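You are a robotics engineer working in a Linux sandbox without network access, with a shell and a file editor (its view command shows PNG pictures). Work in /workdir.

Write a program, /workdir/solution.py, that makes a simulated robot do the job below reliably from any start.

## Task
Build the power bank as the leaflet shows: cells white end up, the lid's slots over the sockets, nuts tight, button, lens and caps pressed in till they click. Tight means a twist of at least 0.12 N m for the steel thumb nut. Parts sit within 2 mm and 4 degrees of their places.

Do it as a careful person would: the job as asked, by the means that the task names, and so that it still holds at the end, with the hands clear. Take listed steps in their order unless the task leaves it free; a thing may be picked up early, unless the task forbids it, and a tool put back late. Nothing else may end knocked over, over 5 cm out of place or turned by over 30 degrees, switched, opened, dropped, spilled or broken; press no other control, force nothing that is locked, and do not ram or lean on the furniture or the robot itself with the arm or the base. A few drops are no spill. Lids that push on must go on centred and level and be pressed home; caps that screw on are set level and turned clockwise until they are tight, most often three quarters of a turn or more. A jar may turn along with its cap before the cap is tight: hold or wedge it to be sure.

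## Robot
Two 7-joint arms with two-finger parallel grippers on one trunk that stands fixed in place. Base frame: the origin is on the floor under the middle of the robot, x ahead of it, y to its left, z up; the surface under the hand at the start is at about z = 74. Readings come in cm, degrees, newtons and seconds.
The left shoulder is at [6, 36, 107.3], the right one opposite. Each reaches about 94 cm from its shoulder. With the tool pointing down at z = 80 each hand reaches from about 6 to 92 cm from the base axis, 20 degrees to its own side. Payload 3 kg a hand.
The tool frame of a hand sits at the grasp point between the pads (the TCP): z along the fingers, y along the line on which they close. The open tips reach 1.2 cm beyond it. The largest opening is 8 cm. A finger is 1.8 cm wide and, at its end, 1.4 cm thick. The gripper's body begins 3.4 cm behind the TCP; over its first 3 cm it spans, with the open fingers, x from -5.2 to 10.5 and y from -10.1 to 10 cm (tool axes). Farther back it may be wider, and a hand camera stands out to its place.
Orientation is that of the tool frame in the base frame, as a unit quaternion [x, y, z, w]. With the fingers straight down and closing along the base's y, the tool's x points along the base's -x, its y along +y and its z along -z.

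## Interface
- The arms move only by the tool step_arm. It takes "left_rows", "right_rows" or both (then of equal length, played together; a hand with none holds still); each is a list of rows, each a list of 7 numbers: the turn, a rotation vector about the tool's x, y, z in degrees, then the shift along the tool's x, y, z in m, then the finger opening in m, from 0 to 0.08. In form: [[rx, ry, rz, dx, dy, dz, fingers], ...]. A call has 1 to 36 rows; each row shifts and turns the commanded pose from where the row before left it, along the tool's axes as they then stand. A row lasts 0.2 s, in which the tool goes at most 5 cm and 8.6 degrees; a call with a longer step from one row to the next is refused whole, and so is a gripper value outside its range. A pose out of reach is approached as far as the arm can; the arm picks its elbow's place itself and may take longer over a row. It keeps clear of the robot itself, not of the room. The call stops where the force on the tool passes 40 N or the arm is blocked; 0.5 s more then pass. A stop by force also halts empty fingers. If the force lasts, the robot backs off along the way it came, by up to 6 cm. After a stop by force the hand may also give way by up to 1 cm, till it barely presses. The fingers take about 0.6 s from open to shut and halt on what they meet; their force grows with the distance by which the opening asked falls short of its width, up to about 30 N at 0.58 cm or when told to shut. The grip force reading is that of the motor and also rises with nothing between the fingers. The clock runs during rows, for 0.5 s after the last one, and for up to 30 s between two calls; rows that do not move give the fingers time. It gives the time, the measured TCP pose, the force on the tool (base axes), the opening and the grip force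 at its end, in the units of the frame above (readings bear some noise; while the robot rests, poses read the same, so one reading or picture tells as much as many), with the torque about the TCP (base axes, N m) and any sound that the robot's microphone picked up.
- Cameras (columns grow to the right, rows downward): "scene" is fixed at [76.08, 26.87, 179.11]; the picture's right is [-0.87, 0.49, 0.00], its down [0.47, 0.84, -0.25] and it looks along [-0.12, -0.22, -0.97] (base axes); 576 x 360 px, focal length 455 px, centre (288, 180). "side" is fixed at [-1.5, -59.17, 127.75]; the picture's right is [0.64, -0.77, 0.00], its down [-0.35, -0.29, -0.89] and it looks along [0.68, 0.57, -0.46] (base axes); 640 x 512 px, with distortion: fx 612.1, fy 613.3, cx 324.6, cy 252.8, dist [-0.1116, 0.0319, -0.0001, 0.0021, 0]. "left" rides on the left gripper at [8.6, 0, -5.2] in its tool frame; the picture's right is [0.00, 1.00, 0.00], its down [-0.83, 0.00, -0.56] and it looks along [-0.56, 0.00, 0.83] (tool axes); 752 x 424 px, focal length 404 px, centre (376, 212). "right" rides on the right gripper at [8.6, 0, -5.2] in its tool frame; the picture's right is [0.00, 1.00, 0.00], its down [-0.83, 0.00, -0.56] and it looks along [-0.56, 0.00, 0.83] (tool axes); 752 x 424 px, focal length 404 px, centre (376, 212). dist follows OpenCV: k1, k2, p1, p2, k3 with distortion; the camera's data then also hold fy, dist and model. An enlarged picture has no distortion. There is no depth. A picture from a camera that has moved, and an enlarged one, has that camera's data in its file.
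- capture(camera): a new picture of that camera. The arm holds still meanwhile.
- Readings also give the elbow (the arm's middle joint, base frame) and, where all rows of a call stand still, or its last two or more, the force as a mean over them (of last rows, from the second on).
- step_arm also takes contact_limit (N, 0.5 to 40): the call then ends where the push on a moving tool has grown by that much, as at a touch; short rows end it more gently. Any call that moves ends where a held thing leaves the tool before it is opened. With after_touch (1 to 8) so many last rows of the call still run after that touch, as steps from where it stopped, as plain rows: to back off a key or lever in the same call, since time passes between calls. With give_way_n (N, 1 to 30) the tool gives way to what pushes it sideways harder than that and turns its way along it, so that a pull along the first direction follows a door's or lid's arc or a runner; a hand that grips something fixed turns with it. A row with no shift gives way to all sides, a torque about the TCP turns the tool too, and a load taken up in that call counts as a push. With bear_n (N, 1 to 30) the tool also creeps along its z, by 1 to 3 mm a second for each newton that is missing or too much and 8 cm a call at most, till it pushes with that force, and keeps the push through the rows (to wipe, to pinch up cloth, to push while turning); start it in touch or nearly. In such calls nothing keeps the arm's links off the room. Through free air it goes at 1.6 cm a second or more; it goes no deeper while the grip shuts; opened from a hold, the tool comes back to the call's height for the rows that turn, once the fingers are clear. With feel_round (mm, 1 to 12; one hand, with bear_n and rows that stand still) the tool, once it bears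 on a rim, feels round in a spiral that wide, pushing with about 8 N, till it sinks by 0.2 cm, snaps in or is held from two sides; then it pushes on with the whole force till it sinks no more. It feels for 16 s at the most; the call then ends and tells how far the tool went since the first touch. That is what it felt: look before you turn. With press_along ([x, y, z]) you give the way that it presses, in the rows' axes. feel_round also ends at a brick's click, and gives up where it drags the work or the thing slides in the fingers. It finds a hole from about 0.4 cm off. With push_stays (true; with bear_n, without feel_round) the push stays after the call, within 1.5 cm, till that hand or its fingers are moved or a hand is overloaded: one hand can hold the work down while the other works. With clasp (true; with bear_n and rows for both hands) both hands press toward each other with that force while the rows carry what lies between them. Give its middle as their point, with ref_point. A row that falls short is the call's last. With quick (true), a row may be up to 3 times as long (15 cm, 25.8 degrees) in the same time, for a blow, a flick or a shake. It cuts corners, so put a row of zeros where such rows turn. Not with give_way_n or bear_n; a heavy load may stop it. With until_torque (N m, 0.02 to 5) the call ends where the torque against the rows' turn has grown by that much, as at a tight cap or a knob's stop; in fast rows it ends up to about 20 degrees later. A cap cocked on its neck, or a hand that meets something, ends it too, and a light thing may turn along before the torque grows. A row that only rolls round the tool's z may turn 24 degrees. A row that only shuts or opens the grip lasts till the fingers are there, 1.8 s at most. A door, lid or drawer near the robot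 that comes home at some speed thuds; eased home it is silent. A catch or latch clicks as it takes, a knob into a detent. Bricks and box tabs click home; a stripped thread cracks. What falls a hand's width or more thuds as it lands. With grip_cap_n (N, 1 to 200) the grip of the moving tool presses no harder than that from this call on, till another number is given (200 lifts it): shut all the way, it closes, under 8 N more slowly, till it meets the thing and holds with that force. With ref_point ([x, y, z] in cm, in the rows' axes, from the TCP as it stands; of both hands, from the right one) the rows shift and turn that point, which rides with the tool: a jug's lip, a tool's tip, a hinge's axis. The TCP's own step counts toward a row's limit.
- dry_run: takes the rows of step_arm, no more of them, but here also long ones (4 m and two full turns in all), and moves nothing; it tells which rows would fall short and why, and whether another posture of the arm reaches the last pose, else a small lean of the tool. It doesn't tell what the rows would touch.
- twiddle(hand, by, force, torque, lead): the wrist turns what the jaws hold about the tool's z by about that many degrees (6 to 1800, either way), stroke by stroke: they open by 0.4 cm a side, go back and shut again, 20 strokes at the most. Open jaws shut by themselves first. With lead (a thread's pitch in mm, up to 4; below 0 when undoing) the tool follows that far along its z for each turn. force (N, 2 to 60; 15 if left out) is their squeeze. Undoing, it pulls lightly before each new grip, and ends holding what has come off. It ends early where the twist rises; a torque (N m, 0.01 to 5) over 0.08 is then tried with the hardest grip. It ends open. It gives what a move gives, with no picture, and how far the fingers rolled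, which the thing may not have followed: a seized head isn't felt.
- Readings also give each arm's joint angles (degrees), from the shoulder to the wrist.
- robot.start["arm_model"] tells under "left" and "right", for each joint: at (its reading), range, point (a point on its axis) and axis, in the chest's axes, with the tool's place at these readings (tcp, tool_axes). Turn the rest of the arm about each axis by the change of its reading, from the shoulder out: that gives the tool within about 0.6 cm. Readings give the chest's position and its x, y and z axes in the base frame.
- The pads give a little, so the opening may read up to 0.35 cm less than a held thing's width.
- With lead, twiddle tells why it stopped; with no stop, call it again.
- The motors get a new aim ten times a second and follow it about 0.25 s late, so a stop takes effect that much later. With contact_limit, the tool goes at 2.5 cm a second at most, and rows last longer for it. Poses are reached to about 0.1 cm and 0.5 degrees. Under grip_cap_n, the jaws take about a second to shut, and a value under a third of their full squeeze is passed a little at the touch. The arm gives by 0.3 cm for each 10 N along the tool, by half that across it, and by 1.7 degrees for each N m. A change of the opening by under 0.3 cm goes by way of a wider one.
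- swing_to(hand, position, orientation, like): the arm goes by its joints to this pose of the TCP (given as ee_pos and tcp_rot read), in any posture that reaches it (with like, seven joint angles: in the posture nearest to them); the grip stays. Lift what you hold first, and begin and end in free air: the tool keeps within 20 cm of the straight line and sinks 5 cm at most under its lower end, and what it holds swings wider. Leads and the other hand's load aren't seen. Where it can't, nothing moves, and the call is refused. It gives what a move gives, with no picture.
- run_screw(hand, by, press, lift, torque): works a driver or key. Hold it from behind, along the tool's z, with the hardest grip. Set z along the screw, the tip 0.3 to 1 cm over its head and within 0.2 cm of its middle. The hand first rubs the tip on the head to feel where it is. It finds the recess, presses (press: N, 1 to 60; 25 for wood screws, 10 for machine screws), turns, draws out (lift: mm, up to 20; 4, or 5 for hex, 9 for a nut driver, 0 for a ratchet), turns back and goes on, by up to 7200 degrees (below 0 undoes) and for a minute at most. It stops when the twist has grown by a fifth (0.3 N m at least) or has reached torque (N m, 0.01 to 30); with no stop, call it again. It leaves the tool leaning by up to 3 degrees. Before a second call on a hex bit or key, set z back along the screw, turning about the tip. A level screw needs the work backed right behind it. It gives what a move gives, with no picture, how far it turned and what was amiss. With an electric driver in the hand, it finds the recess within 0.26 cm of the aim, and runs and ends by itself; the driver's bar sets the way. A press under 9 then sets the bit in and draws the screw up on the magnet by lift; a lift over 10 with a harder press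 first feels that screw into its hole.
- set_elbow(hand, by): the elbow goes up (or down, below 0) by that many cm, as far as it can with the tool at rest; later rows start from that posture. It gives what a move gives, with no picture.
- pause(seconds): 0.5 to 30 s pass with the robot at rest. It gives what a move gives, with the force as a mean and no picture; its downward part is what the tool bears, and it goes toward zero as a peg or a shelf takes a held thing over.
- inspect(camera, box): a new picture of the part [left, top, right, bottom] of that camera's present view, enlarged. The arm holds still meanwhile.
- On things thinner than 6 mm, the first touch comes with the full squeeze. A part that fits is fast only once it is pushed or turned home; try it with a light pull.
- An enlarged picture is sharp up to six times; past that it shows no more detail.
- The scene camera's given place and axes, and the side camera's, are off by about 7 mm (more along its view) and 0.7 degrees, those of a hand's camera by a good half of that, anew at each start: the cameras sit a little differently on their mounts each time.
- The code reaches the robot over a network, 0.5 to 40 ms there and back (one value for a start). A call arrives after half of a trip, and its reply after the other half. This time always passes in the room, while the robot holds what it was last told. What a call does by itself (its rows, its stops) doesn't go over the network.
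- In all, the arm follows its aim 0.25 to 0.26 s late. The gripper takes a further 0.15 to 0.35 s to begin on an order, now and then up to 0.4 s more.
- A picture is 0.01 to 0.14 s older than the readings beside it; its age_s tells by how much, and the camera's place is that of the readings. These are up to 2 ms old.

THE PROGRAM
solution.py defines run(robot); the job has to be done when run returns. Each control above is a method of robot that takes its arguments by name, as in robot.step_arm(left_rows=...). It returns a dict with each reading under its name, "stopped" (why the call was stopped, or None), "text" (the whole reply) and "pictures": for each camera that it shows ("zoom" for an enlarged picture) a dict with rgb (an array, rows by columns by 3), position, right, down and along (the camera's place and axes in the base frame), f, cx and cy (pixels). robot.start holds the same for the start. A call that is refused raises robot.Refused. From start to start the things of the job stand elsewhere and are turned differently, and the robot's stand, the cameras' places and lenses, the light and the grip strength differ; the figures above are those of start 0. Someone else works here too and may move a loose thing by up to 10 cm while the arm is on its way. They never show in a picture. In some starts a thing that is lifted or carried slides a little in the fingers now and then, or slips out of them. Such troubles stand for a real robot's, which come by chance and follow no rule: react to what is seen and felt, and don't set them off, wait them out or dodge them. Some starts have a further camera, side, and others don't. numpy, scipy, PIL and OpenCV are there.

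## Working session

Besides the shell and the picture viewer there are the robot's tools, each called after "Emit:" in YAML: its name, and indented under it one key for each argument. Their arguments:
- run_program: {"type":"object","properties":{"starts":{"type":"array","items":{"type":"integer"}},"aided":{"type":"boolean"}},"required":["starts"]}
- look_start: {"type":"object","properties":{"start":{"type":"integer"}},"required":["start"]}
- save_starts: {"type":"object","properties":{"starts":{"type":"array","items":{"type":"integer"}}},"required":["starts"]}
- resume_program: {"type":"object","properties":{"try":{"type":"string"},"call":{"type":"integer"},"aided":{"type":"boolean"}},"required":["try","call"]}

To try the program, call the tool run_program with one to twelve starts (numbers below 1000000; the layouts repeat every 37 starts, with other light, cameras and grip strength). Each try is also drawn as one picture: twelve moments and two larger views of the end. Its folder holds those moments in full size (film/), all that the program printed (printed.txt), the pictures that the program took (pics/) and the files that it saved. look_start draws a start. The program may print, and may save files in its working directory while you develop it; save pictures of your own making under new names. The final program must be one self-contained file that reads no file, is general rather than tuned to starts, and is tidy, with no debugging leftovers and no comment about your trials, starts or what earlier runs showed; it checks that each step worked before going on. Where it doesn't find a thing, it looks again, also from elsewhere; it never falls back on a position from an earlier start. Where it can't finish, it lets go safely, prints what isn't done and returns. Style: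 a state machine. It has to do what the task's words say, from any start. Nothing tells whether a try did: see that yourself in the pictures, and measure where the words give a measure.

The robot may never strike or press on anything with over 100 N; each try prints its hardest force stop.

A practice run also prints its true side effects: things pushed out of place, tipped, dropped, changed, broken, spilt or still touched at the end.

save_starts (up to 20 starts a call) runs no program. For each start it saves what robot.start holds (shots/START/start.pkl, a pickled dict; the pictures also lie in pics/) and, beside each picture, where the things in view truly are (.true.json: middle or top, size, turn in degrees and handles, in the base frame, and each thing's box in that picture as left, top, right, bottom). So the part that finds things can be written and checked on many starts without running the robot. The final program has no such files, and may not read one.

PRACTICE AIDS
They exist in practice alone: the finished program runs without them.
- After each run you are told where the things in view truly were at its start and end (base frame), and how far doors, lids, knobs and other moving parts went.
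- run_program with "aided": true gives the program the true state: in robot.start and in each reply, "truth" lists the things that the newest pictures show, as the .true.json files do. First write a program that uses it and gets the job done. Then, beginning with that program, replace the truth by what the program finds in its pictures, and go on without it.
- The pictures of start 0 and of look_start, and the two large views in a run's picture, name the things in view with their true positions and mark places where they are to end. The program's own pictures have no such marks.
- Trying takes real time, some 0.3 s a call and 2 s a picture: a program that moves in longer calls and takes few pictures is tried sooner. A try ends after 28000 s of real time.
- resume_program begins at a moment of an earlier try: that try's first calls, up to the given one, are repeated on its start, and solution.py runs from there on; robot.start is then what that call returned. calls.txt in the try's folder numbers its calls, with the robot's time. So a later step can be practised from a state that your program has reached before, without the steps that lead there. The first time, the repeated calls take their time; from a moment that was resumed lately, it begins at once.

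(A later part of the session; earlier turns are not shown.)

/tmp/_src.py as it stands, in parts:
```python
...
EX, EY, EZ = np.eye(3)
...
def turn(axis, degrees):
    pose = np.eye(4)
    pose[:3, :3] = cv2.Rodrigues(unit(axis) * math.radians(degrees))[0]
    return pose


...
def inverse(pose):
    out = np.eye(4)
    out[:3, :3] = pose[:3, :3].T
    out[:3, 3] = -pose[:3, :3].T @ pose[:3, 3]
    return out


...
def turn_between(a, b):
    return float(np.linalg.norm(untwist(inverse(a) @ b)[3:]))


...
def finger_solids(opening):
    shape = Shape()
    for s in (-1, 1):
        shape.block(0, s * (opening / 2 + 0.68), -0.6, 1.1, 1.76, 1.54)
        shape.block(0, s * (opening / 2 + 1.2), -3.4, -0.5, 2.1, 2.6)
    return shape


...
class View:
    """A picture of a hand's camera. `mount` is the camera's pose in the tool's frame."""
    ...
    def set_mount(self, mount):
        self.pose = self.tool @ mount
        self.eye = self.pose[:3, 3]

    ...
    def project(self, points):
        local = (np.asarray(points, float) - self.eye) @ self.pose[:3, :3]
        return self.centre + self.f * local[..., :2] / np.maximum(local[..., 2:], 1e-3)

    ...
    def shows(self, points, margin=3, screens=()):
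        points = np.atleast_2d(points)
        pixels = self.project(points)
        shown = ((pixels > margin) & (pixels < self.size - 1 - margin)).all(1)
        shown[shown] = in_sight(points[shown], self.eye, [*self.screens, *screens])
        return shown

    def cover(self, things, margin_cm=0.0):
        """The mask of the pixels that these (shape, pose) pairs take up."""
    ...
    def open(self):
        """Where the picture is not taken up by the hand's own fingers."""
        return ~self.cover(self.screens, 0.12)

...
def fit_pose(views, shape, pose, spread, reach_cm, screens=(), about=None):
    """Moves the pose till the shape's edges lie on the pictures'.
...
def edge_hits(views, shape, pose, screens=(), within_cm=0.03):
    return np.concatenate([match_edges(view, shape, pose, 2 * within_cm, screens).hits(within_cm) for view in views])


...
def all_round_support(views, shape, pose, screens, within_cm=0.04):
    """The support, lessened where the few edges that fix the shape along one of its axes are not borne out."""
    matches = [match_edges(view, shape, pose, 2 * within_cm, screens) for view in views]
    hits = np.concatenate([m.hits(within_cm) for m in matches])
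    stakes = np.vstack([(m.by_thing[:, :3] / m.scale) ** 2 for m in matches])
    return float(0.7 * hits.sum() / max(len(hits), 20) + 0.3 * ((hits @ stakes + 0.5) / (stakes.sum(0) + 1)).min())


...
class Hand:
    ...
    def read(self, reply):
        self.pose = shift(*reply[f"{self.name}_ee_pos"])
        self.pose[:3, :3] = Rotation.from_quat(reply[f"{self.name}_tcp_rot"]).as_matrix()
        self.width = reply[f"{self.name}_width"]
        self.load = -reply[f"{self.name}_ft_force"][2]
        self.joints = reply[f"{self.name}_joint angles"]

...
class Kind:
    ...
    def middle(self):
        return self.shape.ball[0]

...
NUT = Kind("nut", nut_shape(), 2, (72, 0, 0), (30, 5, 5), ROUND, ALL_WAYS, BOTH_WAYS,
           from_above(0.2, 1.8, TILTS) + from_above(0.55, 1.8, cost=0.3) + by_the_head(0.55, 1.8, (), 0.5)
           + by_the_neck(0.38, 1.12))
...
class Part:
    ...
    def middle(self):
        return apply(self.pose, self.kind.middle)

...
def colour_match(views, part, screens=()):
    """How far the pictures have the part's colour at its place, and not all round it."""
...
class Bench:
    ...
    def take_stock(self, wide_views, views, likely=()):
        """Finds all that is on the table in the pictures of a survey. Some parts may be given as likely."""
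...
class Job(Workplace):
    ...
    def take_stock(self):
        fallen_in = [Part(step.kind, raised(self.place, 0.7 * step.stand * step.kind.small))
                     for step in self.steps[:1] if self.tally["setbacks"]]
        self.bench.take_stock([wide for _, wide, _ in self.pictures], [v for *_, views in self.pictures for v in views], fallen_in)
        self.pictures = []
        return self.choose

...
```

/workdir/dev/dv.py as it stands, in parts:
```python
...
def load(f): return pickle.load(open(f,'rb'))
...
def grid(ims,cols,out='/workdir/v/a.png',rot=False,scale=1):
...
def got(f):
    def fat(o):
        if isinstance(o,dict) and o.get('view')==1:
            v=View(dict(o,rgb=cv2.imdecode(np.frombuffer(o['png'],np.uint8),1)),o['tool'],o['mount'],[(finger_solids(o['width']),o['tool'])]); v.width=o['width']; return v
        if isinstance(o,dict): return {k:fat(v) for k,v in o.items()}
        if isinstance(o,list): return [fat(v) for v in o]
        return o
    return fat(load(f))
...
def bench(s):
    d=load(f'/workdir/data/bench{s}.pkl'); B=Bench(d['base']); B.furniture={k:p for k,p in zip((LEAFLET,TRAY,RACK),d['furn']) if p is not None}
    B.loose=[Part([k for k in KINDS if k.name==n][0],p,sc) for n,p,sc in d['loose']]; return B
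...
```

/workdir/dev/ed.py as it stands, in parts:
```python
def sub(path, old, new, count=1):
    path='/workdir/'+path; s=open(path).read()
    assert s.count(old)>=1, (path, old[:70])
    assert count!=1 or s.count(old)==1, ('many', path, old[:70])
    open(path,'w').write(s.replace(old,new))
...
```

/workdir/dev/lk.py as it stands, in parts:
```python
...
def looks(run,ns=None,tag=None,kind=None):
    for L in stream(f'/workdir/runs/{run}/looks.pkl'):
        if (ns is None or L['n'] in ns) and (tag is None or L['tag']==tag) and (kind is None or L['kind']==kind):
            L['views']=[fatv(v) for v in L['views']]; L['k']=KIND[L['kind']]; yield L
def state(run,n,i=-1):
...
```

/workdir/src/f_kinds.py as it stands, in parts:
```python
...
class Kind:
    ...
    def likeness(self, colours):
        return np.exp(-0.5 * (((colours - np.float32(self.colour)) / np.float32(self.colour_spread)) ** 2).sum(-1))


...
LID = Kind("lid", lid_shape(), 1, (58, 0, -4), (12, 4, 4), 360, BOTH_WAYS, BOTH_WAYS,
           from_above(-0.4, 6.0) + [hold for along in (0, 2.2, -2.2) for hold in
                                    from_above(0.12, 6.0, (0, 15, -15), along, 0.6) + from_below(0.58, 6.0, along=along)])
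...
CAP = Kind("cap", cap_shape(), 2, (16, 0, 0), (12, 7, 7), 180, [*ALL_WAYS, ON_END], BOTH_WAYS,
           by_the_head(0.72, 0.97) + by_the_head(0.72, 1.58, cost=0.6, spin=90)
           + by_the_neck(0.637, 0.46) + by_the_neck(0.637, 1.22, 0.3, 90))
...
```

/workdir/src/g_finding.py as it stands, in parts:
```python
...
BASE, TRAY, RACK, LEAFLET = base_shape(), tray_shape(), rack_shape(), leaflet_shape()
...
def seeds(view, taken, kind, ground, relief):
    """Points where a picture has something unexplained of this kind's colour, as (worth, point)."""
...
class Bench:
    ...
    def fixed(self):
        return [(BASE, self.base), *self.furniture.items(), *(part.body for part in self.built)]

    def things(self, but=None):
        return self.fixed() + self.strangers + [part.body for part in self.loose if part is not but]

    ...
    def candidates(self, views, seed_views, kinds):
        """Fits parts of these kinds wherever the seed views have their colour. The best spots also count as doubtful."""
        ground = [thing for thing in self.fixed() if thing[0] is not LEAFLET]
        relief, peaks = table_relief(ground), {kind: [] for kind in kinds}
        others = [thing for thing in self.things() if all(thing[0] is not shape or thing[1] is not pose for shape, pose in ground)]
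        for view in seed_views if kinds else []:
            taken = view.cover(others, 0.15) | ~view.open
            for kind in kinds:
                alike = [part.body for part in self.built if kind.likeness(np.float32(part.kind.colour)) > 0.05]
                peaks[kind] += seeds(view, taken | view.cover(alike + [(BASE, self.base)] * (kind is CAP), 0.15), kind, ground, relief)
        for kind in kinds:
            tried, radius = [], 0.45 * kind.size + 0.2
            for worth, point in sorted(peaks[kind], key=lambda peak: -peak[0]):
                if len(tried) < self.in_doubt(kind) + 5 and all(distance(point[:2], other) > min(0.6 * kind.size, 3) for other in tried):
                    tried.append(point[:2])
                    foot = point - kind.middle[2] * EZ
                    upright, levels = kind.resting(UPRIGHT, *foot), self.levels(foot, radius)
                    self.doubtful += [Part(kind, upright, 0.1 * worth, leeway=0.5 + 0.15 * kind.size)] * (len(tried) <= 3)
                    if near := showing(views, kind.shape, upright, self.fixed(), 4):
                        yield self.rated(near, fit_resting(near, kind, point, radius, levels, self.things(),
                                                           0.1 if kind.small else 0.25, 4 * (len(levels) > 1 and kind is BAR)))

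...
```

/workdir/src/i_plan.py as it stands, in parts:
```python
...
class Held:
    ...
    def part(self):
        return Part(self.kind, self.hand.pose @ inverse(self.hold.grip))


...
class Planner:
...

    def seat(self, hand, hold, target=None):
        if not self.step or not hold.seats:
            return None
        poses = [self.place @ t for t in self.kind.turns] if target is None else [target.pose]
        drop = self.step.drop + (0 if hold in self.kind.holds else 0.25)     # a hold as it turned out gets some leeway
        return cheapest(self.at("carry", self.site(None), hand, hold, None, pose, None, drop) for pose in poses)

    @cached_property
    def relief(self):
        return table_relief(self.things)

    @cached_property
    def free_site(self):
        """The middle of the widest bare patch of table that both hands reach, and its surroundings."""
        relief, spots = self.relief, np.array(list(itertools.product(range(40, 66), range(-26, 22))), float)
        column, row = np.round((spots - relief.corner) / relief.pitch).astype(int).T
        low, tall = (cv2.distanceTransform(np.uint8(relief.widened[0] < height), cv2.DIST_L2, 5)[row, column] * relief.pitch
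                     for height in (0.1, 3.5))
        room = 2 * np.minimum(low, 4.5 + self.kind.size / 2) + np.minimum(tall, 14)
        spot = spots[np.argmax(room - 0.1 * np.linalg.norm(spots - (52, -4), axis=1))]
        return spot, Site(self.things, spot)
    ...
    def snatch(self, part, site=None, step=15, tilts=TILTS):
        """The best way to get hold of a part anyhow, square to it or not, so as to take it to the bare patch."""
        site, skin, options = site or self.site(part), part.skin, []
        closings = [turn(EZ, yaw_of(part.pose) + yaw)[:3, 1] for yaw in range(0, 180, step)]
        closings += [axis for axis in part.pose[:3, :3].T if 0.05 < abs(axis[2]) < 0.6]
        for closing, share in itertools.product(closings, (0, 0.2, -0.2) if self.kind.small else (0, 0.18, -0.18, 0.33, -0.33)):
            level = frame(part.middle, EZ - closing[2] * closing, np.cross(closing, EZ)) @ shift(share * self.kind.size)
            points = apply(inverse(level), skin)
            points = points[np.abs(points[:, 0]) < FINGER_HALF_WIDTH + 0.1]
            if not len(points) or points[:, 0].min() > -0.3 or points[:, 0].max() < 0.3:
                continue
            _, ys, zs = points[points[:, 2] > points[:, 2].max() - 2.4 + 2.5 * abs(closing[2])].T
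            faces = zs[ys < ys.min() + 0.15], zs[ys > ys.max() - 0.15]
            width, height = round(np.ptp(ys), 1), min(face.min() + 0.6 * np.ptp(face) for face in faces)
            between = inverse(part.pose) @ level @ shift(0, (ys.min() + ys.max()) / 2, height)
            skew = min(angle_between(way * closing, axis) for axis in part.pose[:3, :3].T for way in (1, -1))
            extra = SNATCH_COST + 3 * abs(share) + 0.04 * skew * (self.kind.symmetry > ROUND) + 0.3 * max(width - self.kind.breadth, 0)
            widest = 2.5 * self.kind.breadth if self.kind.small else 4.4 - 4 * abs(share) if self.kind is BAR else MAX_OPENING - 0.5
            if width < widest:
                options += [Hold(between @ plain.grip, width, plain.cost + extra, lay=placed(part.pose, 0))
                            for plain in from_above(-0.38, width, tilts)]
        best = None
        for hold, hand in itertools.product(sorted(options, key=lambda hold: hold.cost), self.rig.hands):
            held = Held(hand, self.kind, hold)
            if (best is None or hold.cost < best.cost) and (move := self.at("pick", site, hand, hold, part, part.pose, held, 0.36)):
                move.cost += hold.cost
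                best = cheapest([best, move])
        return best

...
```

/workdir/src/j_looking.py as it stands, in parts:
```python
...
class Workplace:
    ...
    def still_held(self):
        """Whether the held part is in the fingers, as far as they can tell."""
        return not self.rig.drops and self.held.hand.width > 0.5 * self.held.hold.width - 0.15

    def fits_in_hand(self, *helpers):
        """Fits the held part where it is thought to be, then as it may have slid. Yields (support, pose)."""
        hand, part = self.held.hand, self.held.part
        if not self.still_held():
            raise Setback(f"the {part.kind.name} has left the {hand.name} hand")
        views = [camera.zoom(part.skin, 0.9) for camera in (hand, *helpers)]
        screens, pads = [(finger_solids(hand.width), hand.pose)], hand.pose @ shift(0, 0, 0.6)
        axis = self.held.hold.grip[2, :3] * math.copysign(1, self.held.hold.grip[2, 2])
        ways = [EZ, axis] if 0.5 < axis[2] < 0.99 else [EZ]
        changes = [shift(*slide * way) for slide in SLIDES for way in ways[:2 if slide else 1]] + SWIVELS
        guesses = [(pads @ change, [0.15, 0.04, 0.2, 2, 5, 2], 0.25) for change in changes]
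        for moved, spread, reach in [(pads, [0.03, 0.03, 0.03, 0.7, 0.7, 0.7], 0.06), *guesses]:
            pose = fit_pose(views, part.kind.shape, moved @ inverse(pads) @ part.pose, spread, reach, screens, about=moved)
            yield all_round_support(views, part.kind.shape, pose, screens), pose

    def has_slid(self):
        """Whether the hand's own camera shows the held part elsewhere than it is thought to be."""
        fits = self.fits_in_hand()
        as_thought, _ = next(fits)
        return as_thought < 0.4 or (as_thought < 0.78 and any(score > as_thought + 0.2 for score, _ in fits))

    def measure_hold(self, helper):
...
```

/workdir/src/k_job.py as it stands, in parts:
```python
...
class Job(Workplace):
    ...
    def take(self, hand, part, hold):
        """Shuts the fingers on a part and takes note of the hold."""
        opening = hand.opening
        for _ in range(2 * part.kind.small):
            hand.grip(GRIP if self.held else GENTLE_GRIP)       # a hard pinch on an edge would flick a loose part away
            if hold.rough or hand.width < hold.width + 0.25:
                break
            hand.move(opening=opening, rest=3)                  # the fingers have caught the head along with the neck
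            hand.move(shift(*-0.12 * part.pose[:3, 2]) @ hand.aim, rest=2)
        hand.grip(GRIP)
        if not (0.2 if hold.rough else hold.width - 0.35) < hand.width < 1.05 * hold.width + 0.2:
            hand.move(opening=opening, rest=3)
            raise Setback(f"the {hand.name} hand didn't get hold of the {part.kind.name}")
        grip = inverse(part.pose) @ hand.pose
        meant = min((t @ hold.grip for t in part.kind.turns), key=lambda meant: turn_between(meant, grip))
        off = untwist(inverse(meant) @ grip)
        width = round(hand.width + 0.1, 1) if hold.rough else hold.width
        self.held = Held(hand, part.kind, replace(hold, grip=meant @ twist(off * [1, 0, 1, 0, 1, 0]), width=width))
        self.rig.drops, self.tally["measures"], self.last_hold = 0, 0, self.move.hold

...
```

```bash
cd /workdir; cat src/e_robot.py src/h_room.py
```

```text
# ----------------------------------------------------------------------------------------------
# The robot's hands
# ----------------------------------------------------------------------------------------------

DOWN = frame((0, 0, 0), -EZ, -EX)
MAX_ROWS, MAX_OPENING = 36, 8.0
MIN_STRETCH, MAX_STRETCH, MAX_ROLL = 24.0, 71.2, 150.0
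UPPER_ARM, FOREARM = 32.66, 39.28


def leaning(direction):
    """The least turn that takes straight down to this direction."""
    return turn(np.cross(-EZ, direction), angle_between(-EZ, direction))


def pointing(origin, direction=-EZ, yaw=0.0):
    """The tool pose with the fingers along direction. At yaw 0 the camera is on the robot's side."""
    return placed(leaning(direction) @ turn(EZ, yaw) @ DOWN, origin)


def tipped(heading, degrees):
    """Straight down, tipped by so many degrees toward a heading."""
    return (turn(EZ, heading) @ turn(EY, -degrees))[:3, :3] @ -EZ


def tool_yaw(pose):
    return yaw_of(inverse(leaning(pose[:3, 2])) @ pose @ inverse(DOWN))


def row_between(a, b, opening):
    step = untwist(inverse(a) @ b)
    return [*map(float, step[3:]), *map(float, step[:3] / 100), float(np.clip(opening, 0, MAX_OPENING)) / 100]


class Hand:
    def __init__(self, rig, name):
        self.rig, self.name = rig, name
        self.side = 1 if name == "left" else -1
        self.shoulder = np.array([6.0, 36.0 * self.side, 107.3])
        self.read(rig.robot.start)
        picture = rig.robot.start["pictures"][name]
        self.mount = twist([8.645, 0, -5.24, -26.82, -26.82, 87.1])     # the camera's design place, until calibrated
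        self.lens = {key: picture[key] for key in ("f", "cx", "cy")}
        self.picture_size = np.array(picture["rgb"].shape[1::-1])
        self.aim, self.opening = self.pose, min(self.width, MAX_OPENING)
        self.barred = []        # poses that the arm has turned out not to reach

    def read(self, reply):
        self.pose = shift(*reply[f"{self.name}_ee_pos"])
        self.pose[:3, :3] = Rotation.from_quat(reply[f"{self.name}_tcp_rot"]).as_matrix()
        self.width = reply[f"{self.name}_width"]
        self.load = -reply[f"{self.name}_ft_force"][2]
        self.joints = reply[f"{self.name}_joint angles"]

    def heading(self, point):
        return math.degrees(math.atan2(point[1] - self.shoulder[1], point[0] - self.shoulder[0]))

    def roll(self, pose):
        """How far the wrist is rolled from the middle of its range at this pose."""
        return wrap(tool_yaw(pose) - self.heading(pose[:3, 3]) + 45 * self.side)

    def wrist(self, pose):
        """The middle of the wrist joint at this pose."""
        flange = pose[:3, 3] - 20.8 * pose[:3, 2]
        inward = self.shoulder - flange
        return flange + 8.8 * unit(inward - (inward @ pose[:3, 2]) * pose[:3, 2])

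    def stretch(self, pose):
        return distance(self.wrist(pose), self.shoulder)

    def reaches(self, pose):
        return (MIN_STRETCH < self.stretch(pose) < MAX_STRETCH and abs(self.roll(pose)) < MAX_ROLL
                and not any(distance(pose[:2, 3], other[:2, 3]) < 2.5 and turn_between(pose, other) < 22 for other in self.barred))

    def posture(self, pose):
        """About the joint angles that put the tool at this pose with the elbow upright."""
        def corner(a, b, opposite):
            return math.degrees(math.acos(np.clip((a * a + b * b - opposite * opposite) / (2 * a * b), -1, 1)))

        wrist, span = self.wrist(pose), self.stretch(pose)
        heading = self.heading(wrist)
        shoulder = angle_between(wrist - self.shoulder, EZ) - corner(UPPER_ARM, span, FOREARM) - 14.6
        elbow = 206.8 - corner(UPPER_ARM, FOREARM, span)
        lean = 90 - angle_between(pose[:3, 2], turn(EZ, heading)[:3, 0])
        return [-self.side * heading, shoulder, 0.0, elbow, 0.0, 180 - shoulder - elbow - lean, self.side * self.roll(pose) - 45]

    def past_tangle(self, poses):
        """The first pose of a way past where the upper arm is upright, for rows wind the shoulder up there; or None."""
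        upright = [k for k, pose in enumerate(poses) if self.posture(pose)[1] < 8]
        if abs(self.joints[2]) > 65 or (upright and distance(poses[0][:2, 3], poses[-1][:2, 3]) > 6):
            return poses[min(max(upright, default=0) + 1, len(poses) - 1)]
        return None

    def swing(self, goal):
        """Goes to the goal by the joints, into a plain posture, if it can. Returns why it was stopped, or None."""
        try:
            reply = self.rig.call("swing_to", hand=self.name, position=goal[:3, 3].tolist(), like=self.posture(goal),
                                  orientation=Rotation.from_matrix(goal[:3, :3]).as_quat().tolist())
        except self.rig.robot.Refused:
            return None
        self.aim = self.pose if reply["stopped"] else goal
        return reply["stopped"]

    def line(self, start, goal, pace=4.8, degrees=8.0):
        """Poses along a straight way, with the wrist rolling inside its range."""
        yaws = [self.roll(p) + self.heading(p[:3, 3]) - 45 * self.side for p in (start, goal)]
        if abs(wrap(yaws[1] - yaws[0])) < 15:
            yaws[1] = yaws[0] + wrap(yaws[1] - yaws[0])
        leans = [untwist(leaning(p[:3, 2]))[3:] for p in (start, goal)]
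        swing = abs(yaws[1] - yaws[0]) + distance(*leans)
        count = max(1, math.ceil(distance(start[:3, 3], goal[:3, 3]) / pace - 1e-6), math.ceil(swing / degrees))
        return [placed(twist([0, 0, 0, *(leans[0] + t * (leans[1] - leans[0]))])
                       @ turn(EZ, yaws[0] + t * (yaws[1] - yaws[0])) @ DOWN,
                       start[:3, 3] + t * (goal[:3, 3] - start[:3, 3])) for t in np.arange(1, count + 1) / count]

    def way(self, *goals, **pace):
        poses = [self.aim]
        for goal in goals:
            poses += self.line(poses[-1], goal, **pace)
        return poses[1:]

    def move(self, *goals, opening=None, rest=1, pace=4.8, **options):
        """Goes through the goals and rests some rows. Returns why it was stopped, or None."""
        if opening is not None:
            self.opening = opening
        poses = self.way(*goals, pace=pace)
        return self.rig.play({self: poses + [poses[-1] if poses else self.aim] * rest}, **options)

    def settle(self, goal, point=(0, 0, 0), within=0.05, **options):
        """Goes to the goal, and corrects the aim till a point of the tool is where it should be."""
        stopped = self.move(goal, rest=2, **options)
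        for share in (0.85, 0.5, 0.4, 0.4):
            miss = apply(self.pose, point) - apply(goal, point)
            if stopped or np.abs(miss).max() < within or np.abs(miss).max() > 1:
                break
            self.aim = shift(*(share * miss)) @ self.aim
            stopped = self.move(goal, **options)
        return stopped

    def bear(self, force, *goals, **options):
        """Goes through the goals, or stands, while it presses straight down."""
        return self.move(*goals, bear_n=force, press_along=(-self.aim[2, :3]).tolist(), **options)

    def grip(self, force):
        self.move(opening=0, grip_cap_n=force)

    def twiddle(self, degrees, torque):
        """Turns a nut down its thread. Returns whether the twist rose to the torque."""
        reply = self.rig.call("twiddle", hand=self.name, by=degrees, force=30, torque=torque, lead=THREAD_PITCH)
        self.aim, self.opening = self.pose, self.width
        return "rose to the torque" in reply["text"]

    def can_go(self, *goals):
        poses = [self.aim, *self.way(*goals, pace=25, degrees=30)]
        rows = [row_between(a, b, self.opening) for a, b in zip(poses, poses[1:])]
        return "every row is in reach" in self.rig.robot.dry_run(**{f"{self.name}_rows": rows})["text"]

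    def seeing(self, target, away, direction=-EZ, yaw=0.0):
        """The tool pose from which the camera looks at the target from so far away."""
        camera = pointing((0, 0, 0), direction, yaw) @ self.mount
        return pointing(np.asarray(target) - away * camera[:3, 2] - camera[:3, 3], direction, yaw)

    def picture(self, box=None):
        if box is None:
            picture = self.rig.robot.capture(camera=self.name)["pictures"][self.name]
        else:
            picture = self.rig.robot.inspect(camera=self.name, box=[int(b) for b in box])["pictures"]["zoom"]
        return View(picture, self.pose, self.mount, [(finger_solids(self.width), self.pose)])

    def zoom(self, points, margin_cm=0.0):
        """A picture enlarged so that it just holds the points."""
        seen = apply(inverse(self.pose @ self.mount), np.atleast_2d(points))
        pixels = [self.lens["cx"], self.lens["cy"]] + self.lens["f"] * seen[:, :2] / np.maximum(seen[:, 2:], 1)
        half = np.ptp(pixels, axis=0) / 2 + margin_cm * self.lens["f"] / max(seen[:, 2].mean(), 1)
        half = np.clip((half / self.picture_size).max(), 1 / 12, 1 / 2) * self.picture_size
        middle = np.clip((pixels.min(0) + pixels.max(0)) / 2, half, self.picture_size - half)
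        return self.picture(np.r_[middle - half, middle + half])


class Rig:
    def __init__(self, robot):
        self.robot = robot
        self.clicks = self.drops = 0        # how often something was heard to snap in, and felt to leave the fingers
        self.left, self.right = self.hands = [Hand(self, "left"), Hand(self, "right")]

    def other(self, hand):
        return self.right if hand is self.left else self.left

    def call(self, control, **arguments):
        reply = getattr(self.robot, control)(**arguments)
        for hand in self.hands:
            hand.read(reply)
        self.clicks += bool(re.search("heard:.*(snap|click)", reply["text"]))
        self.drops += "left the tool" in reply["text"]
        return reply

    def play(self, ways, **options):
        """Plays a list of poses for one hand or for both. Returns why it was stopped, or None."""
        count = max(map(len, ways.values()))
        for first in range(0, count, MAX_ROWS):
            rows = {}
            for hand, way in ways.items():
                poses = [hand.aim] + (way + way[-1:] * (count - len(way)))[first:first + MAX_ROWS]
                rows[f"{hand.name}_rows"] = [row_between(a, b, hand.opening) for a, b in zip(poses, poses[1:])]
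                hand.aim = poses[-1]
            stopped = self.call("step_arm", **rows, **options)["stopped"]
            if not stopped and "bear_n" not in options and any(distance(h.aim[:3, 3], h.pose[:3, 3]) > 2 for h in ways):
                stopped = "the arm fell short"
            if stopped or "bear_n" in options:
                for hand in ways:
                    kept_turn = "row's line" in str(stopped) and turn_between(hand.aim, hand.pose) < 0.8
                    hand.aim = placed(hand.aim, hand.pose[:3, 3]) if kept_turn else hand.pose
            if stopped:
                return stopped
        return None


# ----------------------------------------------------------------------------------------------
# Room for the hands. Nothing on the table overhangs, so a map of heights tells where a hand fits,
# and a hand that fits can come and go straight from above.
# ----------------------------------------------------------------------------------------------

CLEAR_HEIGHT, LOW_HEIGHT = TABLE + 12.5, TABLE + 8.5    # above all that stands on the table, and above every loose part


class Relief:
    def __init__(self, things, centre, radius, pitch):
        self.pitch, self.count = pitch, round(2 * radius / pitch)
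        self.corner = np.asarray(centre[:2], float) - radius
        heights = np.zeros((self.count, self.count), np.float32)
        for shape, pose in things:
            if distance(apply(pose, shape.ball[0])[:2], centre[:2]) < 1.5 * radius + shape.ball[1]:
                for solid, corners in zip(shape.solids, shape.corners):
                    self.add(heights, solid, apply(pose, corners), pose)
        self.widened = {0: heights}

    def add(self, heights, solid, corners, pose):
        outline = cv2.convexHull(np.round((corners[:, :2] - self.corner) / self.pitch * 16).astype(np.int32))
        low = np.clip(outline.min((0, 1)) // 16 - 1, 0, self.count)
        high = np.clip(outline.max((0, 1)) // 16 + 2, 0, self.count)
        if (high > low).all():
            mask = cv2.fillConvexPoly(np.zeros((high - low)[::-1], np.uint8), outline - np.int32(16 * low), 1, shift=4)
            rows, columns = np.nonzero(mask) + low[::-1, None]
            normals = solid[0] @ pose[:3, :3].T
            up = normals[:, 2] > 0.05
            places = np.c_[columns, rows] * self.pitch + self.corner
            tops = ((solid[1] + normals @ pose[:3, 3])[up] - places @ normals[up, :2].T) / normals[up, 2]
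            heights[rows, columns] = np.maximum(heights[rows, columns], np.minimum(tops.min(1), corners[:, 2].max()) - TABLE)

    def intrusion(self, points, margin):
        """How far the points would have to rise to be clear of all that is within the margin of them."""
        cells = round(margin / self.pitch)
        if cells not in self.widened:
            self.widened[cells] = cv2.dilate(self.widened[0],
                                             cv2.getStructuringElement(cv2.MORPH_ELLIPSE, (2 * cells + 1,) * 2))
        index = np.clip((points[..., :2] - self.corner) / self.pitch + 0.5, 0, self.count - 1).astype(int)
        return (self.widened[cells][index[..., 1], index[..., 0]] + TABLE - points[..., 2]).max(-1)

    def shortfall(self, points, floor):
        """How far the points would have to rise to be well clear of it all, and above the floor."""
        return max(2 + self.intrusion(points, 2), floor - points[:, 2].min())


def table_relief(things):
    return Relief(things, (60, 0), 85, 0.25)


def gripper_shape():
    """The gripper's body, the box on its back, the camera on its bracket, and the wrist with its lead and handle."""
    shape = Shape().block(0, 0, -7.3, -3.4, 4.2, 20.4).block(0, 0, -10.3, -7.3, 6.2, 20.4).block(-3.7, 0, -9, -4.4, 3.2, 3.8)
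    shape.block(9.1, 0, -8.5, -4.7, 3.4, 4.6).block(5.2, 0, -10, -7.2, 4.4, 2)
    return shape.barrel(0, 0, -25, -10.3, 4.8).block(0, -7.6, -12.8, -7, 1.4, 6.2).block(0, 6, -14.8, -10.6, 7.2, 6.4)


GRIPPER = gripper_shape()
GRIPPER_POINTS = np.vstack([GRIPPER.skin[np.unique(np.round(GRIPPER.skin / 0.9), axis=0, return_index=True)[1]],
                            GRIPPER.skin[GRIPPER.skin[:, 2] > -4.8]])
WRIST_BALL = 7.0 * np.array([unit(p) for p in itertools.product((-1, 0, 1), (-1, 0, 1), (-1, -0.4, 0)) if any(p)])


@cache
def finger_points(width, opening):
    """Points on the room that the fingers, which widen from their tips, sweep between two openings (tool's frame)."""
    square = [(a, b) for a in np.linspace(-1, 1, 7) for b in np.linspace(0, 1, 8)]
    rim = [(a, b) for a, b in square if abs(a) == 1 or b in (0, 1)]
    points = np.array([(a * (FINGER_HALF_WIDTH + 0.045 * up),
                        width / 2 + b * ((opening - width) / 2 + min(FINGER_THICKNESS + 0.31 * up, 2.65)), FINGER_TIP - up)
                       for up in np.arange(0, 4.7, 0.33) for a, b in (rim if up else square)])
    return np.vstack([points, points * [1, -1, 1]])


@cache
def finger_room(width, opening):
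    left, right = np.split(finger_points(width, opening), 2)
    return Shape().hull(left).hull(right)


def grippers_clash(link, a, b):
    """Whether two grippers would touch. `link` is b's pose in a's frame; a and b are their (width, opening)."""
    for pose, own, other in ((link, a, b), (inverse(link), b, a)):
        fingers = np.vstack([apply(pose @ shift(0, 0, -back), finger_points(*other)) for back in (0, 1.5)])
        body = apply(pose, GRIPPER_POINTS)
        if (finger_room(*own).holds_any(fingers, 0.05) or GRIPPER.holds_any(np.vstack([fingers, body]), 0.8)
                or finger_room(*own).holds_any(body, 0.8)):
            return True
    return False


def body_points(hand, pose):
    """Points on a hand's gripper and wrist at this pose."""
    return np.vstack([apply(pose, GRIPPER_POINTS), hand.wrist(pose) + WRIST_BALL])
```

```bash
cd /workdir; export OMP_NUM_THREADS=1; cat dev/tstock.py; cat dev/dv.py | head -40; cat > /tmp/lidtop.py <<'E'
import sys; sys.argv=['x']
exec(open('/workdir/dev/lk.py').read())
o=pickle.load(open('/workdir/runs/052_start327/out1141.pkl','rb'))
ims=[]
P=np.array([70,-10.8,84.2])
def mk(d): 
    v=View(dict(d,rgb=cv2.imdecode(np.frombuffer(d['png'],np.uint8),1)),d['tool'],d['mount'],[(finger_solids(d['width']),d['tool'])]); return v
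for s in o['survey']:
    for t in s['tiles']:
        v=mk(t)
        if v.shows(P,20)[0]:
            x,y=v.project(P).astype(int); im=cv2.copyMakeBorder(v.rgb,150,150,150,150,0)[y:y+300,x:x+300]; ims.append(np.ascontiguousarray(im))
print(len(ims)); grid(ims[:8],4,scale=1)
E
python /tmp/lidtop.py
```

```text
exec(open('/workdir/dev/lk.py').read())
for a in sys.argv[1:]:
    run,n=(a.split(':')+[''])[:2]
    o=got(f'/workdir/runs/{run}/out{n}.pkl')
    for q in o['survey']:
        for v in [q['full'],*q['tiles']]: v.set_mount(o['cal'][q['hand']]['mount'])
    B=state(run,int(n)-1).bench if n else Bench(o['cal']['left']['base'])
    t=time.time(); B.take_stock([q['full'] for q in o['survey']],[t for q in o['survey'] for t in q['tiles']])
    d=lambda p:f'{p.kind.name[:4]}{mode(p)}@{p.middle[0]:.1f},{p.middle[1]:.1f},{p.middle[2]-74:.1f}:{p.score:.2f}'
    print(a,f'{time.time()-t:.0f}s missing',[k.name for k in KINDS if B.missing(k)],'\n  unsure',*[d(p) for p in B.loose if not p.sure],'\n  doubtful',*[d(p) for p in sorted(B.doubtful,key=lambda p:-p.score) if p.score>.35 or B.missing(p.kind) or p.kind is CHARGER])
import glob,pickle,sys,os,time,json
_src=''.join(open(f).read() for f in sorted(glob.glob('/workdir/src/*.py')))
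open('/tmp/_src.py','w').write(_src)
exec(compile(_src,'/tmp/_src.py','exec'))
np.set_printoptions(precision=3,suppress=True,linewidth=160)
def load(f): return pickle.load(open(f,'rb'))
def toolof(r,h):
    T=shift(*r[h+'_ee_pos']); T[:3,:3]=Rotation.from_quat(r[h+'_tcp_rot']).as_matrix(); return T
NOM=twist([8.645,0,-5.24,-26.82,-26.82,87.1])
def oldview(f,m=None):
    p=load(f); g=frame(p['position'],p['along'],p['right'])
    return View(p,g@inverse(NOM),NOM if m is None else NOM@twist(m))
def overlay(view,items,scale=1,gain=1.0,own=True):
    im=np.clip(255*(view.rgb[:,:,::-1]/255.)**(1/gain),0,255).astype(np.uint8)
    im=cv2.resize(im,None,fx=scale,fy=scale,interpolation=cv2.INTER_CUBIC)
    for k,(shape,pose) in enumerate(items):
        others=[it for j,it in enumerate(items) if j!=k] if own else []
        pts,n=view.visible_edges(shape,pose,others)
        for p in view.project(apply(pose,pts)):
            q=((p+0.5)*scale-0.5)*16
            cv2.circle(im,(int(q[0]),int(q[1])),14,[(0,255,255),(255,0,255),(255,255,0)][k%3],-1,cv2.LINE_AA,4)
    return im
def grid(ims,cols,out='/workdir/v/a.png',rot=False,scale=1):
    ims=list(ims)
    if rot: ims=[i[::-1,::-1] for i in ims]
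    h=max(i.shape[0] for i in ims); w=max(i.shape[1] for i in ims)
    ims=[np.pad(i,((0,h-i.shape[0]),(0,w-i.shape[1]),(0,0))) for i in ims]
    while len(ims)%cols: ims.append(np.zeros_like(ims[0]))
    im=np.vstack([np.hstack(ims[i:i+cols]) for i in range(0,len(ims),cols)])
    if scale!=1: im=cv2.resize(im,None,fx=scale,fy=scale,interpolation=cv2.INTER_AREA)
    cv2.imwrite(out,im)
def label(im,t,org=(4,14)):
    im=np.ascontiguousarray(im); cv2.putText(im,str(t),org,0,0.5,(0,0,0),3); cv2.putText(im,str(t),org,0,0.5,(0,255,255),1); return im
def dimfit(groups,p0,reaches,fixed=(),sig=0.15):
    """groups: list of (views, build(p)->(shape,pose), screens). Fits the numbers in p on edges."""
    names=[k for k in p0 if k not in fixed]; p=dict(p0)
    for reach in reaches:
        ms=[];cols=[]
        for views,build,screens in groups:
            shape,pose=build(p)
2
```

View /workdir/v/a.png

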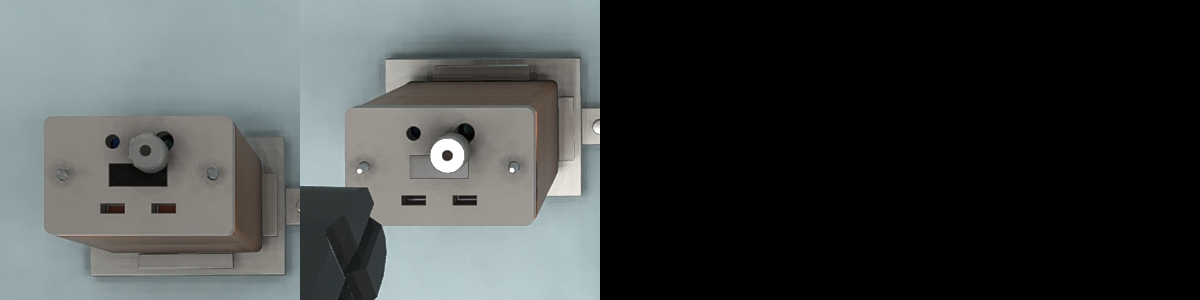

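```bash
cd /workdir; export OMP_NUM_THREADS=1; cat > /tmp/e1.py <<'E'
import sys; sys.path.insert(0,'/workdir/dev')
from ed import *
sub('src/g_finding.py','''        others = [thing for thing in self.things() if all(thing[0] is not shape or thing[1] is not pose for shape, pose in ground)]
        for view in seed_views if kinds else []:
            taken = view.cover(others, 0.15) | ~view.open
            for kind in kinds:
                alike = [part.body for part in self.built if kind.likeness(np.float32(part.kind.colour)) > 0.05]
                peaks[kind] += seeds(view, taken | view.cover(alike + [(BASE, self.base)] * (kind is CAP), 0.15), kind, ground, relief)
''','''        others = [thing for thing in self.fixed() if thing[0] is LEAFLET]
        others += [part.body for part in self.loose + [part for part in self.built if part.kind.small]]
        for view in seed_views if kinds else []:
            taken, lid = view.cover(others, 0.15) | ~view.open, view.cover(part.body for part in self.built if part.kind is LID)
            for kind in kinds:
                alike = [part.body for part in self.built if kind.likeness(np.float32(part.kind.colour)) > 0.05]
                confusing = view.cover(alike + [(BASE, self.base)] * (kind is CAP), 0.15) & ~lid
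                peaks[kind] += seeds(view, taken | confusing, kind, ground, relief)
''')
sub('src/j_looking.py','''        for moved, spread, reach in [(pads, [0.03, 0.03, 0.03, 0.7, 0.7, 0.7], 0.06), *guesses]:
            pose = fit_pose(views, part.kind.shape, moved @ inverse(pads) @ part.pose, spread, reach, screens, about=moved)
            yield all_round_support(views, part.kind.shape, pose, screens), pose
''','''        ends = [(0.0, part.pose)] + [(0.03, part.pose @ turn(EZ, 180))] * (part.kind.symmetry == 360)
        for moved, spread, reach in [(pads, [0.03, 0.03, 0.03, 0.7, 0.7, 0.7], 0.06), *guesses]:
            fits = [(doubt, fit_pose(views, shape, moved @ inverse(pads) @ pose, spread, reach, screens, about=moved))
                    for doubt, pose in ends]
            yield max(((all_round_support(views, shape, pose, screens) - doubt, pose) for doubt, pose in fits), key=lambda fit: fit[0])
''')
sub('src/j_looking.py','''        hand, part = self.held.hand, self.held.part
        if not self.still_held():''','''        hand, part, shape = self.held.hand, self.held.part, self.held.kind.shape
        if not self.still_held():''')
sub('src/j_looking.py','''"""Fits the held part where it is thought to be, then as it may have slid. Yields (support, pose)."""''','''"""Fits the held part, either way round, where it is thought to be and then as it may have slid. Yields (support, pose)."""''')
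sub('src/j_looking.py','''        as_thought, _ = next(fits)
        return as_thought < 0.4 or (as_thought < 0.78 and any(score > as_thought + 0.2 for score, _ in fits))
''','''        as_thought, pose = next(fits)
        return (as_thought < 0.4 or turn_between(pose, self.held.part.pose) > 90
                or (as_thought < 0.78 and any(score > as_thought + 0.2 for score, _ in fits)))
''')
sub('src/k_job.py','''        if not (0.2 if hold.rough else hold.width - 0.35) < hand.width < 1.05 * hold.width + 0.2:''','''        if not min(hold.width - 0.35, 0.2 if hold.rough else math.inf) < hand.width < 1.05 * hold.width + 0.2:''')
sub('src/i_plan.py','''            if width < widest:
''','''            if width < widest and not (self.kind.broad and skew > 20):      # a pinch on a corner squeezes it away
''')
sub('src/f_kinds.py','''    @cached_property
    def turns(self):''','''    @cached_property
    def broad(self):
        return np.median(np.ptp(self.shape.skin, axis=0)) > 3

    @cached_property
    def turns(self):''')
E
python /tmp/e1.py; grep -n "self.strangers" src/g_finding.py; python dev/tstock.py 052_start327:1141 052_start327:1287 052_start328:846 2>&1 | tail -12; ls runs/052_start3{28,29,30,31,33}/out*.pkl | sed 's/runs.052_start//' | tr '\n' ' '
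```

```text
146:        self.strangers = []         # what the hands have met since the last survey, as (shape, pose)
156:        return self.fixed() + self.strangers + [part.body for part in self.loose if part is not but]
236:        self.furniture, self.loose, self.doubtful, self.strangers = {}, [], [], []
052_start327:1141 5s missing [] 
  unsure nut+y@96.3,-54.3,0.9:0.59 
  doubtful cap+z@81.7,-33.4,0.7:0.95 cap-z@60.8,-0.3,0.6:0.84 lens-z@35.8,-41.2,0.8:0.75 butt-z@42.4,-22.8,0.7:0.61 nut+y@54.6,-37.7,0.8:0.58 nut+y@69.1,-17.8,1.4:0.50 nut+y~34@67.5,-4.6,0.8:0.38
052_start327:1287 6s missing [] 
  unsure nut+y@51.9,-35.0,0.9:0.62 nut+y@65.0,-7.4,1.4:0.47 
  doubtful cap-z@60.8,-0.3,0.6:0.90 lens-z@35.8,-41.2,0.8:0.74 butt-z@42.4,-22.8,0.7:0.72 cap+z@81.7,-33.4,0.7:0.71 nut+y@72.8,-12.2,1.4:0.60 nut+y~34@67.2,-15.8,1.3:0.46 nut+y~34@67.8,-15.8,1.3:0.45 nut+y@65.0,-12.8,1.4:0.41
Traceback (most recent call last):
  File "/workdir/dev/tstock.py", line 4, in <module>
    o=got(f'/workdir/runs/{run}/out{n}.pkl')
  File "<string>", line 63, in got
  File "<string>", line 6, in load
FileNotFoundError: [Errno 2] No such file or directory: '/workdir/runs/052_start328/out846.pkl'
328/out.pkl 328/out224.pkl 328/out545.pkl 328/out678.pkl 328/out951.pkl 329/out.pkl 329/out406.pkl 329/out533.pkl 329/out589.pkl 329/out951.pkl 330/out.pkl 330/out326.pkl 330/out639.pkl 330/out683.pkl 330/out947.pkl 331/out.pkl 331/out485.pkl 331/out626.pkl 331/out683.pkl 331/out739.pkl 331/out785.pkl 331/out824.pkl 331/out863.pkl 331/out902.pkl 333/out.pkl 333/out1168.pkl 333/out262.pkl 333/out483.pkl 333/out522.pkl 333/out741.pkl 333/out868.pkl 
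```

```bash
cd /workdir; export OMP_NUM_THREADS=1; cat /tmp/t2.py; cat dev/tdrop.py; cat > /tmp/way2.py <<'E'
import sys; sys.argv=['x']
exec(open('/workdir/dev/lk.py').read())
import collections
res=collections.defaultdict(list)
for run in sorted(os.listdir('/workdir/runs')):
    if run[:3] not in('050','051','052'): continue
    for L in looks(run,tag='place'):
        k=L['k']
        if k.mistakes and L['after'] is not None:
            v=L['views']; sc=state(run,L['n']).bench.fixed()
            def ev(pose):
                pose=fit_pose(v,k.shape,pose,[.05,.05,.05,.5,.5,.5],.1,sc); h=edge_hits(v,k.shape,pose,sc,.05); return (h-.45).sum()
            e=[ev(L['after']@m) for m in [np.eye(4)]+k.mistakes]
            res[k.name].append((round(e[0]-max(e[1:])),run[-3:],L['n']))
for k,v in res.items(): print(k,len(v),sorted(v)[:6],np.median([x[0] for x in v]))
E
python /tmp/way2.py
```

```text
exec(open('/workdir/dev/lk.py').read().split("if __name__")[0])
exec(open('/workdir/dev/dbg.py').read().split("def pmode")[1].join(["def pmode",""]).split("_route=")[0])
def show(r): print(r and ' > '.join(map(mdesc,r)), r and [(m.hold.width if m.hold else None) for m in r])
for a in sys.argv[1:]:
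    run,n=a.split(':'); J=state(run,int(n)); t=time.time(); r=next_route(J.rig,J.bench,J.steps,J.datum,J.held); print(a,J.step.kind.name,round(time.time()-t,1),r and (r[0].part.kind.name,pmode(r[0].part),r[0].part.middle.round(1)),end=' '); show(r)
exec(open('/workdir/dev/lk.py').read().split("if __name__")[0])
exec(open('/workdir/dev/dbg.py').read().split("def pmode")[1].join(["def pmode",""]).split("_route=")[0])
import glob,io
# tdrop.py stepindex n : random landings of the step's part between its home and the bank
idx,N=int(sys.argv[1]),int(sys.argv[2]); rng=np.random.default_rng(int(sys.argv[3]) if len(sys.argv)>3 else 0)
runs=[f.split('/')[-2] for f in sorted(glob.glob('/workdir/runs/05[01]*/log.txt'))]; res=Counter()
for k in range(N):
    run=runs[k%len(runs)]
    m=re.search(r'== #(\d+) \S+ \S+ plan [a-z ]+\(%d\)'%idx,open(f'/workdir/runs/{run}/log.txt').read())
    if not m: continue
    J=state(run,int(m[1])); kind=STEPS[idx].kind
    if J.held or J.step is not STEPS[idx]: continue
    part=[p for p in J.bench.loose if p.kind is kind][0]; J.bench.loose.remove(part)
    rel=table_relief(J.bench.things())
    rests=[r for r in kind.rests if not(kind in(CHARGER,SLEEVE) and r is UPRIGHT)]
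    for _ in range(300):
        t=rng.uniform(0,1.05); xy=part.middle[:2]*(1-t)+J.datum[:2,3]*t+rng.normal(0,3.5,2)
        lv=top_of([x for x in J.bench.ground() if x[0] is TRAY],np.r_[xy,0][None])[0]
        new=Part(kind,kind.resting(rests[rng.integers(len(rests))],*xy,lv,rng.uniform(0,360)),1,sure=True)
        if rel.intrusion(new.skin,0)<.06 and (lv==TABLE or top_of(J.bench.ground(),new.skin[::9]).min()>TABLE+1): break
    else: continue
    J.bench.loose.append(new)
    for p in J.bench.loose: p.doomed=False
    t=time.time(); r=next_route(J.rig,J.bench,J.steps,J.datum,None)
    key=r and '>'.join(m.name[:4] for m in r)+('' if r[0].part.kind is kind else ' other'); res[key]+=1
    if not r or time.time()-t>15: print(run,pmode(new),apply(inverse(J.datum),new.middle).round(0),new.middle.round(0),round(yaw_of(new.pose)),key,f'{time.time()-t:.0f}s',flush=True)
print(kind.name,dict(res))
cell 191 [(-12, '312', 342), (-12, '318', 293), (-12, '320', 225), (-8, '319', 343), (-7, '323', 246), (-6, '319', 300)] 0.0
charging board 24 [(-37, '323', 413), (-28, '324', 443), (-27, '312', 402), (-25, '315', 379), (-25, '322', 377), (-21, '311', 595)] -8.0
contact bar 46 [(-2, '312', 465), (-1, '315', 430), (-1, '320', 481), (-1, '332', 688), (0, '311', 619), (0, '311', 645)] 0.0
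socket board 23 [(-44, '333', 792), (-22, '325', 503), (-21, '318', 467), (-20, '324', 528), (-7, '328', 595), (-3, '317', 613)] 10.0
lid 21 [(0, '311', 797), (0, '312', 545), (0, '313', 1083), (0, '314', 592), (0, '315', 510), (0, '316', 766)] 0.0
```

```bash
cd /workdir; export OMP_NUM_THREADS=1; cat > /tmp/lidtop.py <<'E'
import sys; sys.argv=['x']
exec(open('/workdir/dev/lk.py').read())
run,n='052_start327',1141
o=got(f'/workdir/runs/{run}/out{n}.pkl')
for q in o['survey']:
    for v in [q['full'],*q['tiles']]: v.set_mount(o['cal'][q['hand']]['mount'])
B=state(run,int(n)-1).bench
_s=seeds; ALL=[]
def seeds(view,taken,kind,*a):
    r=list(_s(view,taken,kind,*a))
    if kind is NUT: ALL.extend(r)
    return r
_f=fit_resting
def fit_resting(views,kind,point,radius,levels,*a):
    r=_f(views,kind,point,radius,levels,*a); print(kind.name,point.round(1),np.round(levels,2),len(views),'->',r.middle.round(1),round(r.score,2),round(colour_match(views,r,B.things()),2)); return r
B.take_stock([q['full'] for q in o['survey']],[t for q in o['survey'] for t in q['tiles']])
for w,p in sorted(ALL,key=lambda x:-x[0])[:30]: print(round(w,3),p.round(1),end='; ')
print([(round(w,3),p.round(1)) for w,p in ALL if p[2]>82])
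E
python /tmp/lidtop.py
```

```text
nut [ 96.2 -54.1  74.6] [74.] 1 -> [ 96.3 -54.3  74.9] 0.61 0.96
nut [66.5 -4.4 75.1] [74.5 74. ] 4 -> [67.5 -4.6 74.8] 0.58 0.43
nut [ 72.5 -13.7  75.1] [74.5  74.97] 3 -> [ 71.3 -14.1  75.3] 0.22 0.22
nut [72.6 -5.9 75.1] [74.5 74. ] 3 -> [72.8 -6.  74.9] 0.36 0.72
nut [ 69.2 -17.3  75.1] [74.51 74.22] 4 -> [ 69.1 -17.8  75.4] 0.55 0.83
nut [ 66.6 -15.3  75.1] [74.5  74.97] 4 -> [ 66.9 -14.3  75.3] 0.23 0.23
0.195 [ 96.2 -54.1  74.6]; 0.122 [66.5 -4.4 75.1]; 0.119 [ 72.5 -13.7  75.1]; 0.117 [72.6 -5.9 75.1]; 0.102 [ 69.2 -17.3  75.1]; 0.102 [ 66.6 -15.3  75.1]; 0.102 [ 69.3 -17.4  75.1]; 0.09 [64.4 -8.4 74.8]; 0.086 [66.3 -4.1 75.1]; 0.082 [69.2 -1.7 74.7]; 0.08 [35.3 54.8 74.6]; 0.076 [ 71.8 -16.1  75.1]; 0.076 [60.6 19.9 75.2]; 0.074 [90.9 39.3 74.6]; 0.073 [ 64.6 -14.2  75.1]; 0.072 [91.3 41.7 74.6]; 0.071 [40.2 58.4 74.6]; 0.07 [91.7 37.  74.6]; 0.069 [60.5 19.9 74.9]; 0.069 [ 64.4 -14.9  74.8]; 0.068 [71.6 -3.6 74.8]; 0.067 [34.7 57.  74.6]; 0.067 [61.2 15.4 74.7]; 0.065 [ 64.4 -10.9  75.1]; 0.064 [61.9  9.3 74.6]; 0.064 [66.9 -3.7 74.6]; 0.064 [64.5 -3.7 75.1]; 0.064 [61.9 10.9 74.7]; 0.063 [64.4 -8.  75.1]; 0.063 [ 66.1 -15.1  75.1]; [(np.float32(0.031), array([71.8, -5.2, 83.3])), (np.float32(0.036), array([71.6, -5.8, 84.1])), (np.float32(0.027), array([ 71.6, -14.6,  84.1])), (np.float32(0.03), array([66.1, -5.7, 84.1])), (np.float32(0.024), array([69.3, -9.9, 84.1])), (np.float32(0.042), array([66.5, -5.2, 83.5])), (np.float32(0.028), array([71.7, -5.6, 84.1])), (np.float32(0.028), array([69.8, -5.7, 84.1])), (np.float32(0.027), array([ 66.6, -14.8,  84.1]))]
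```

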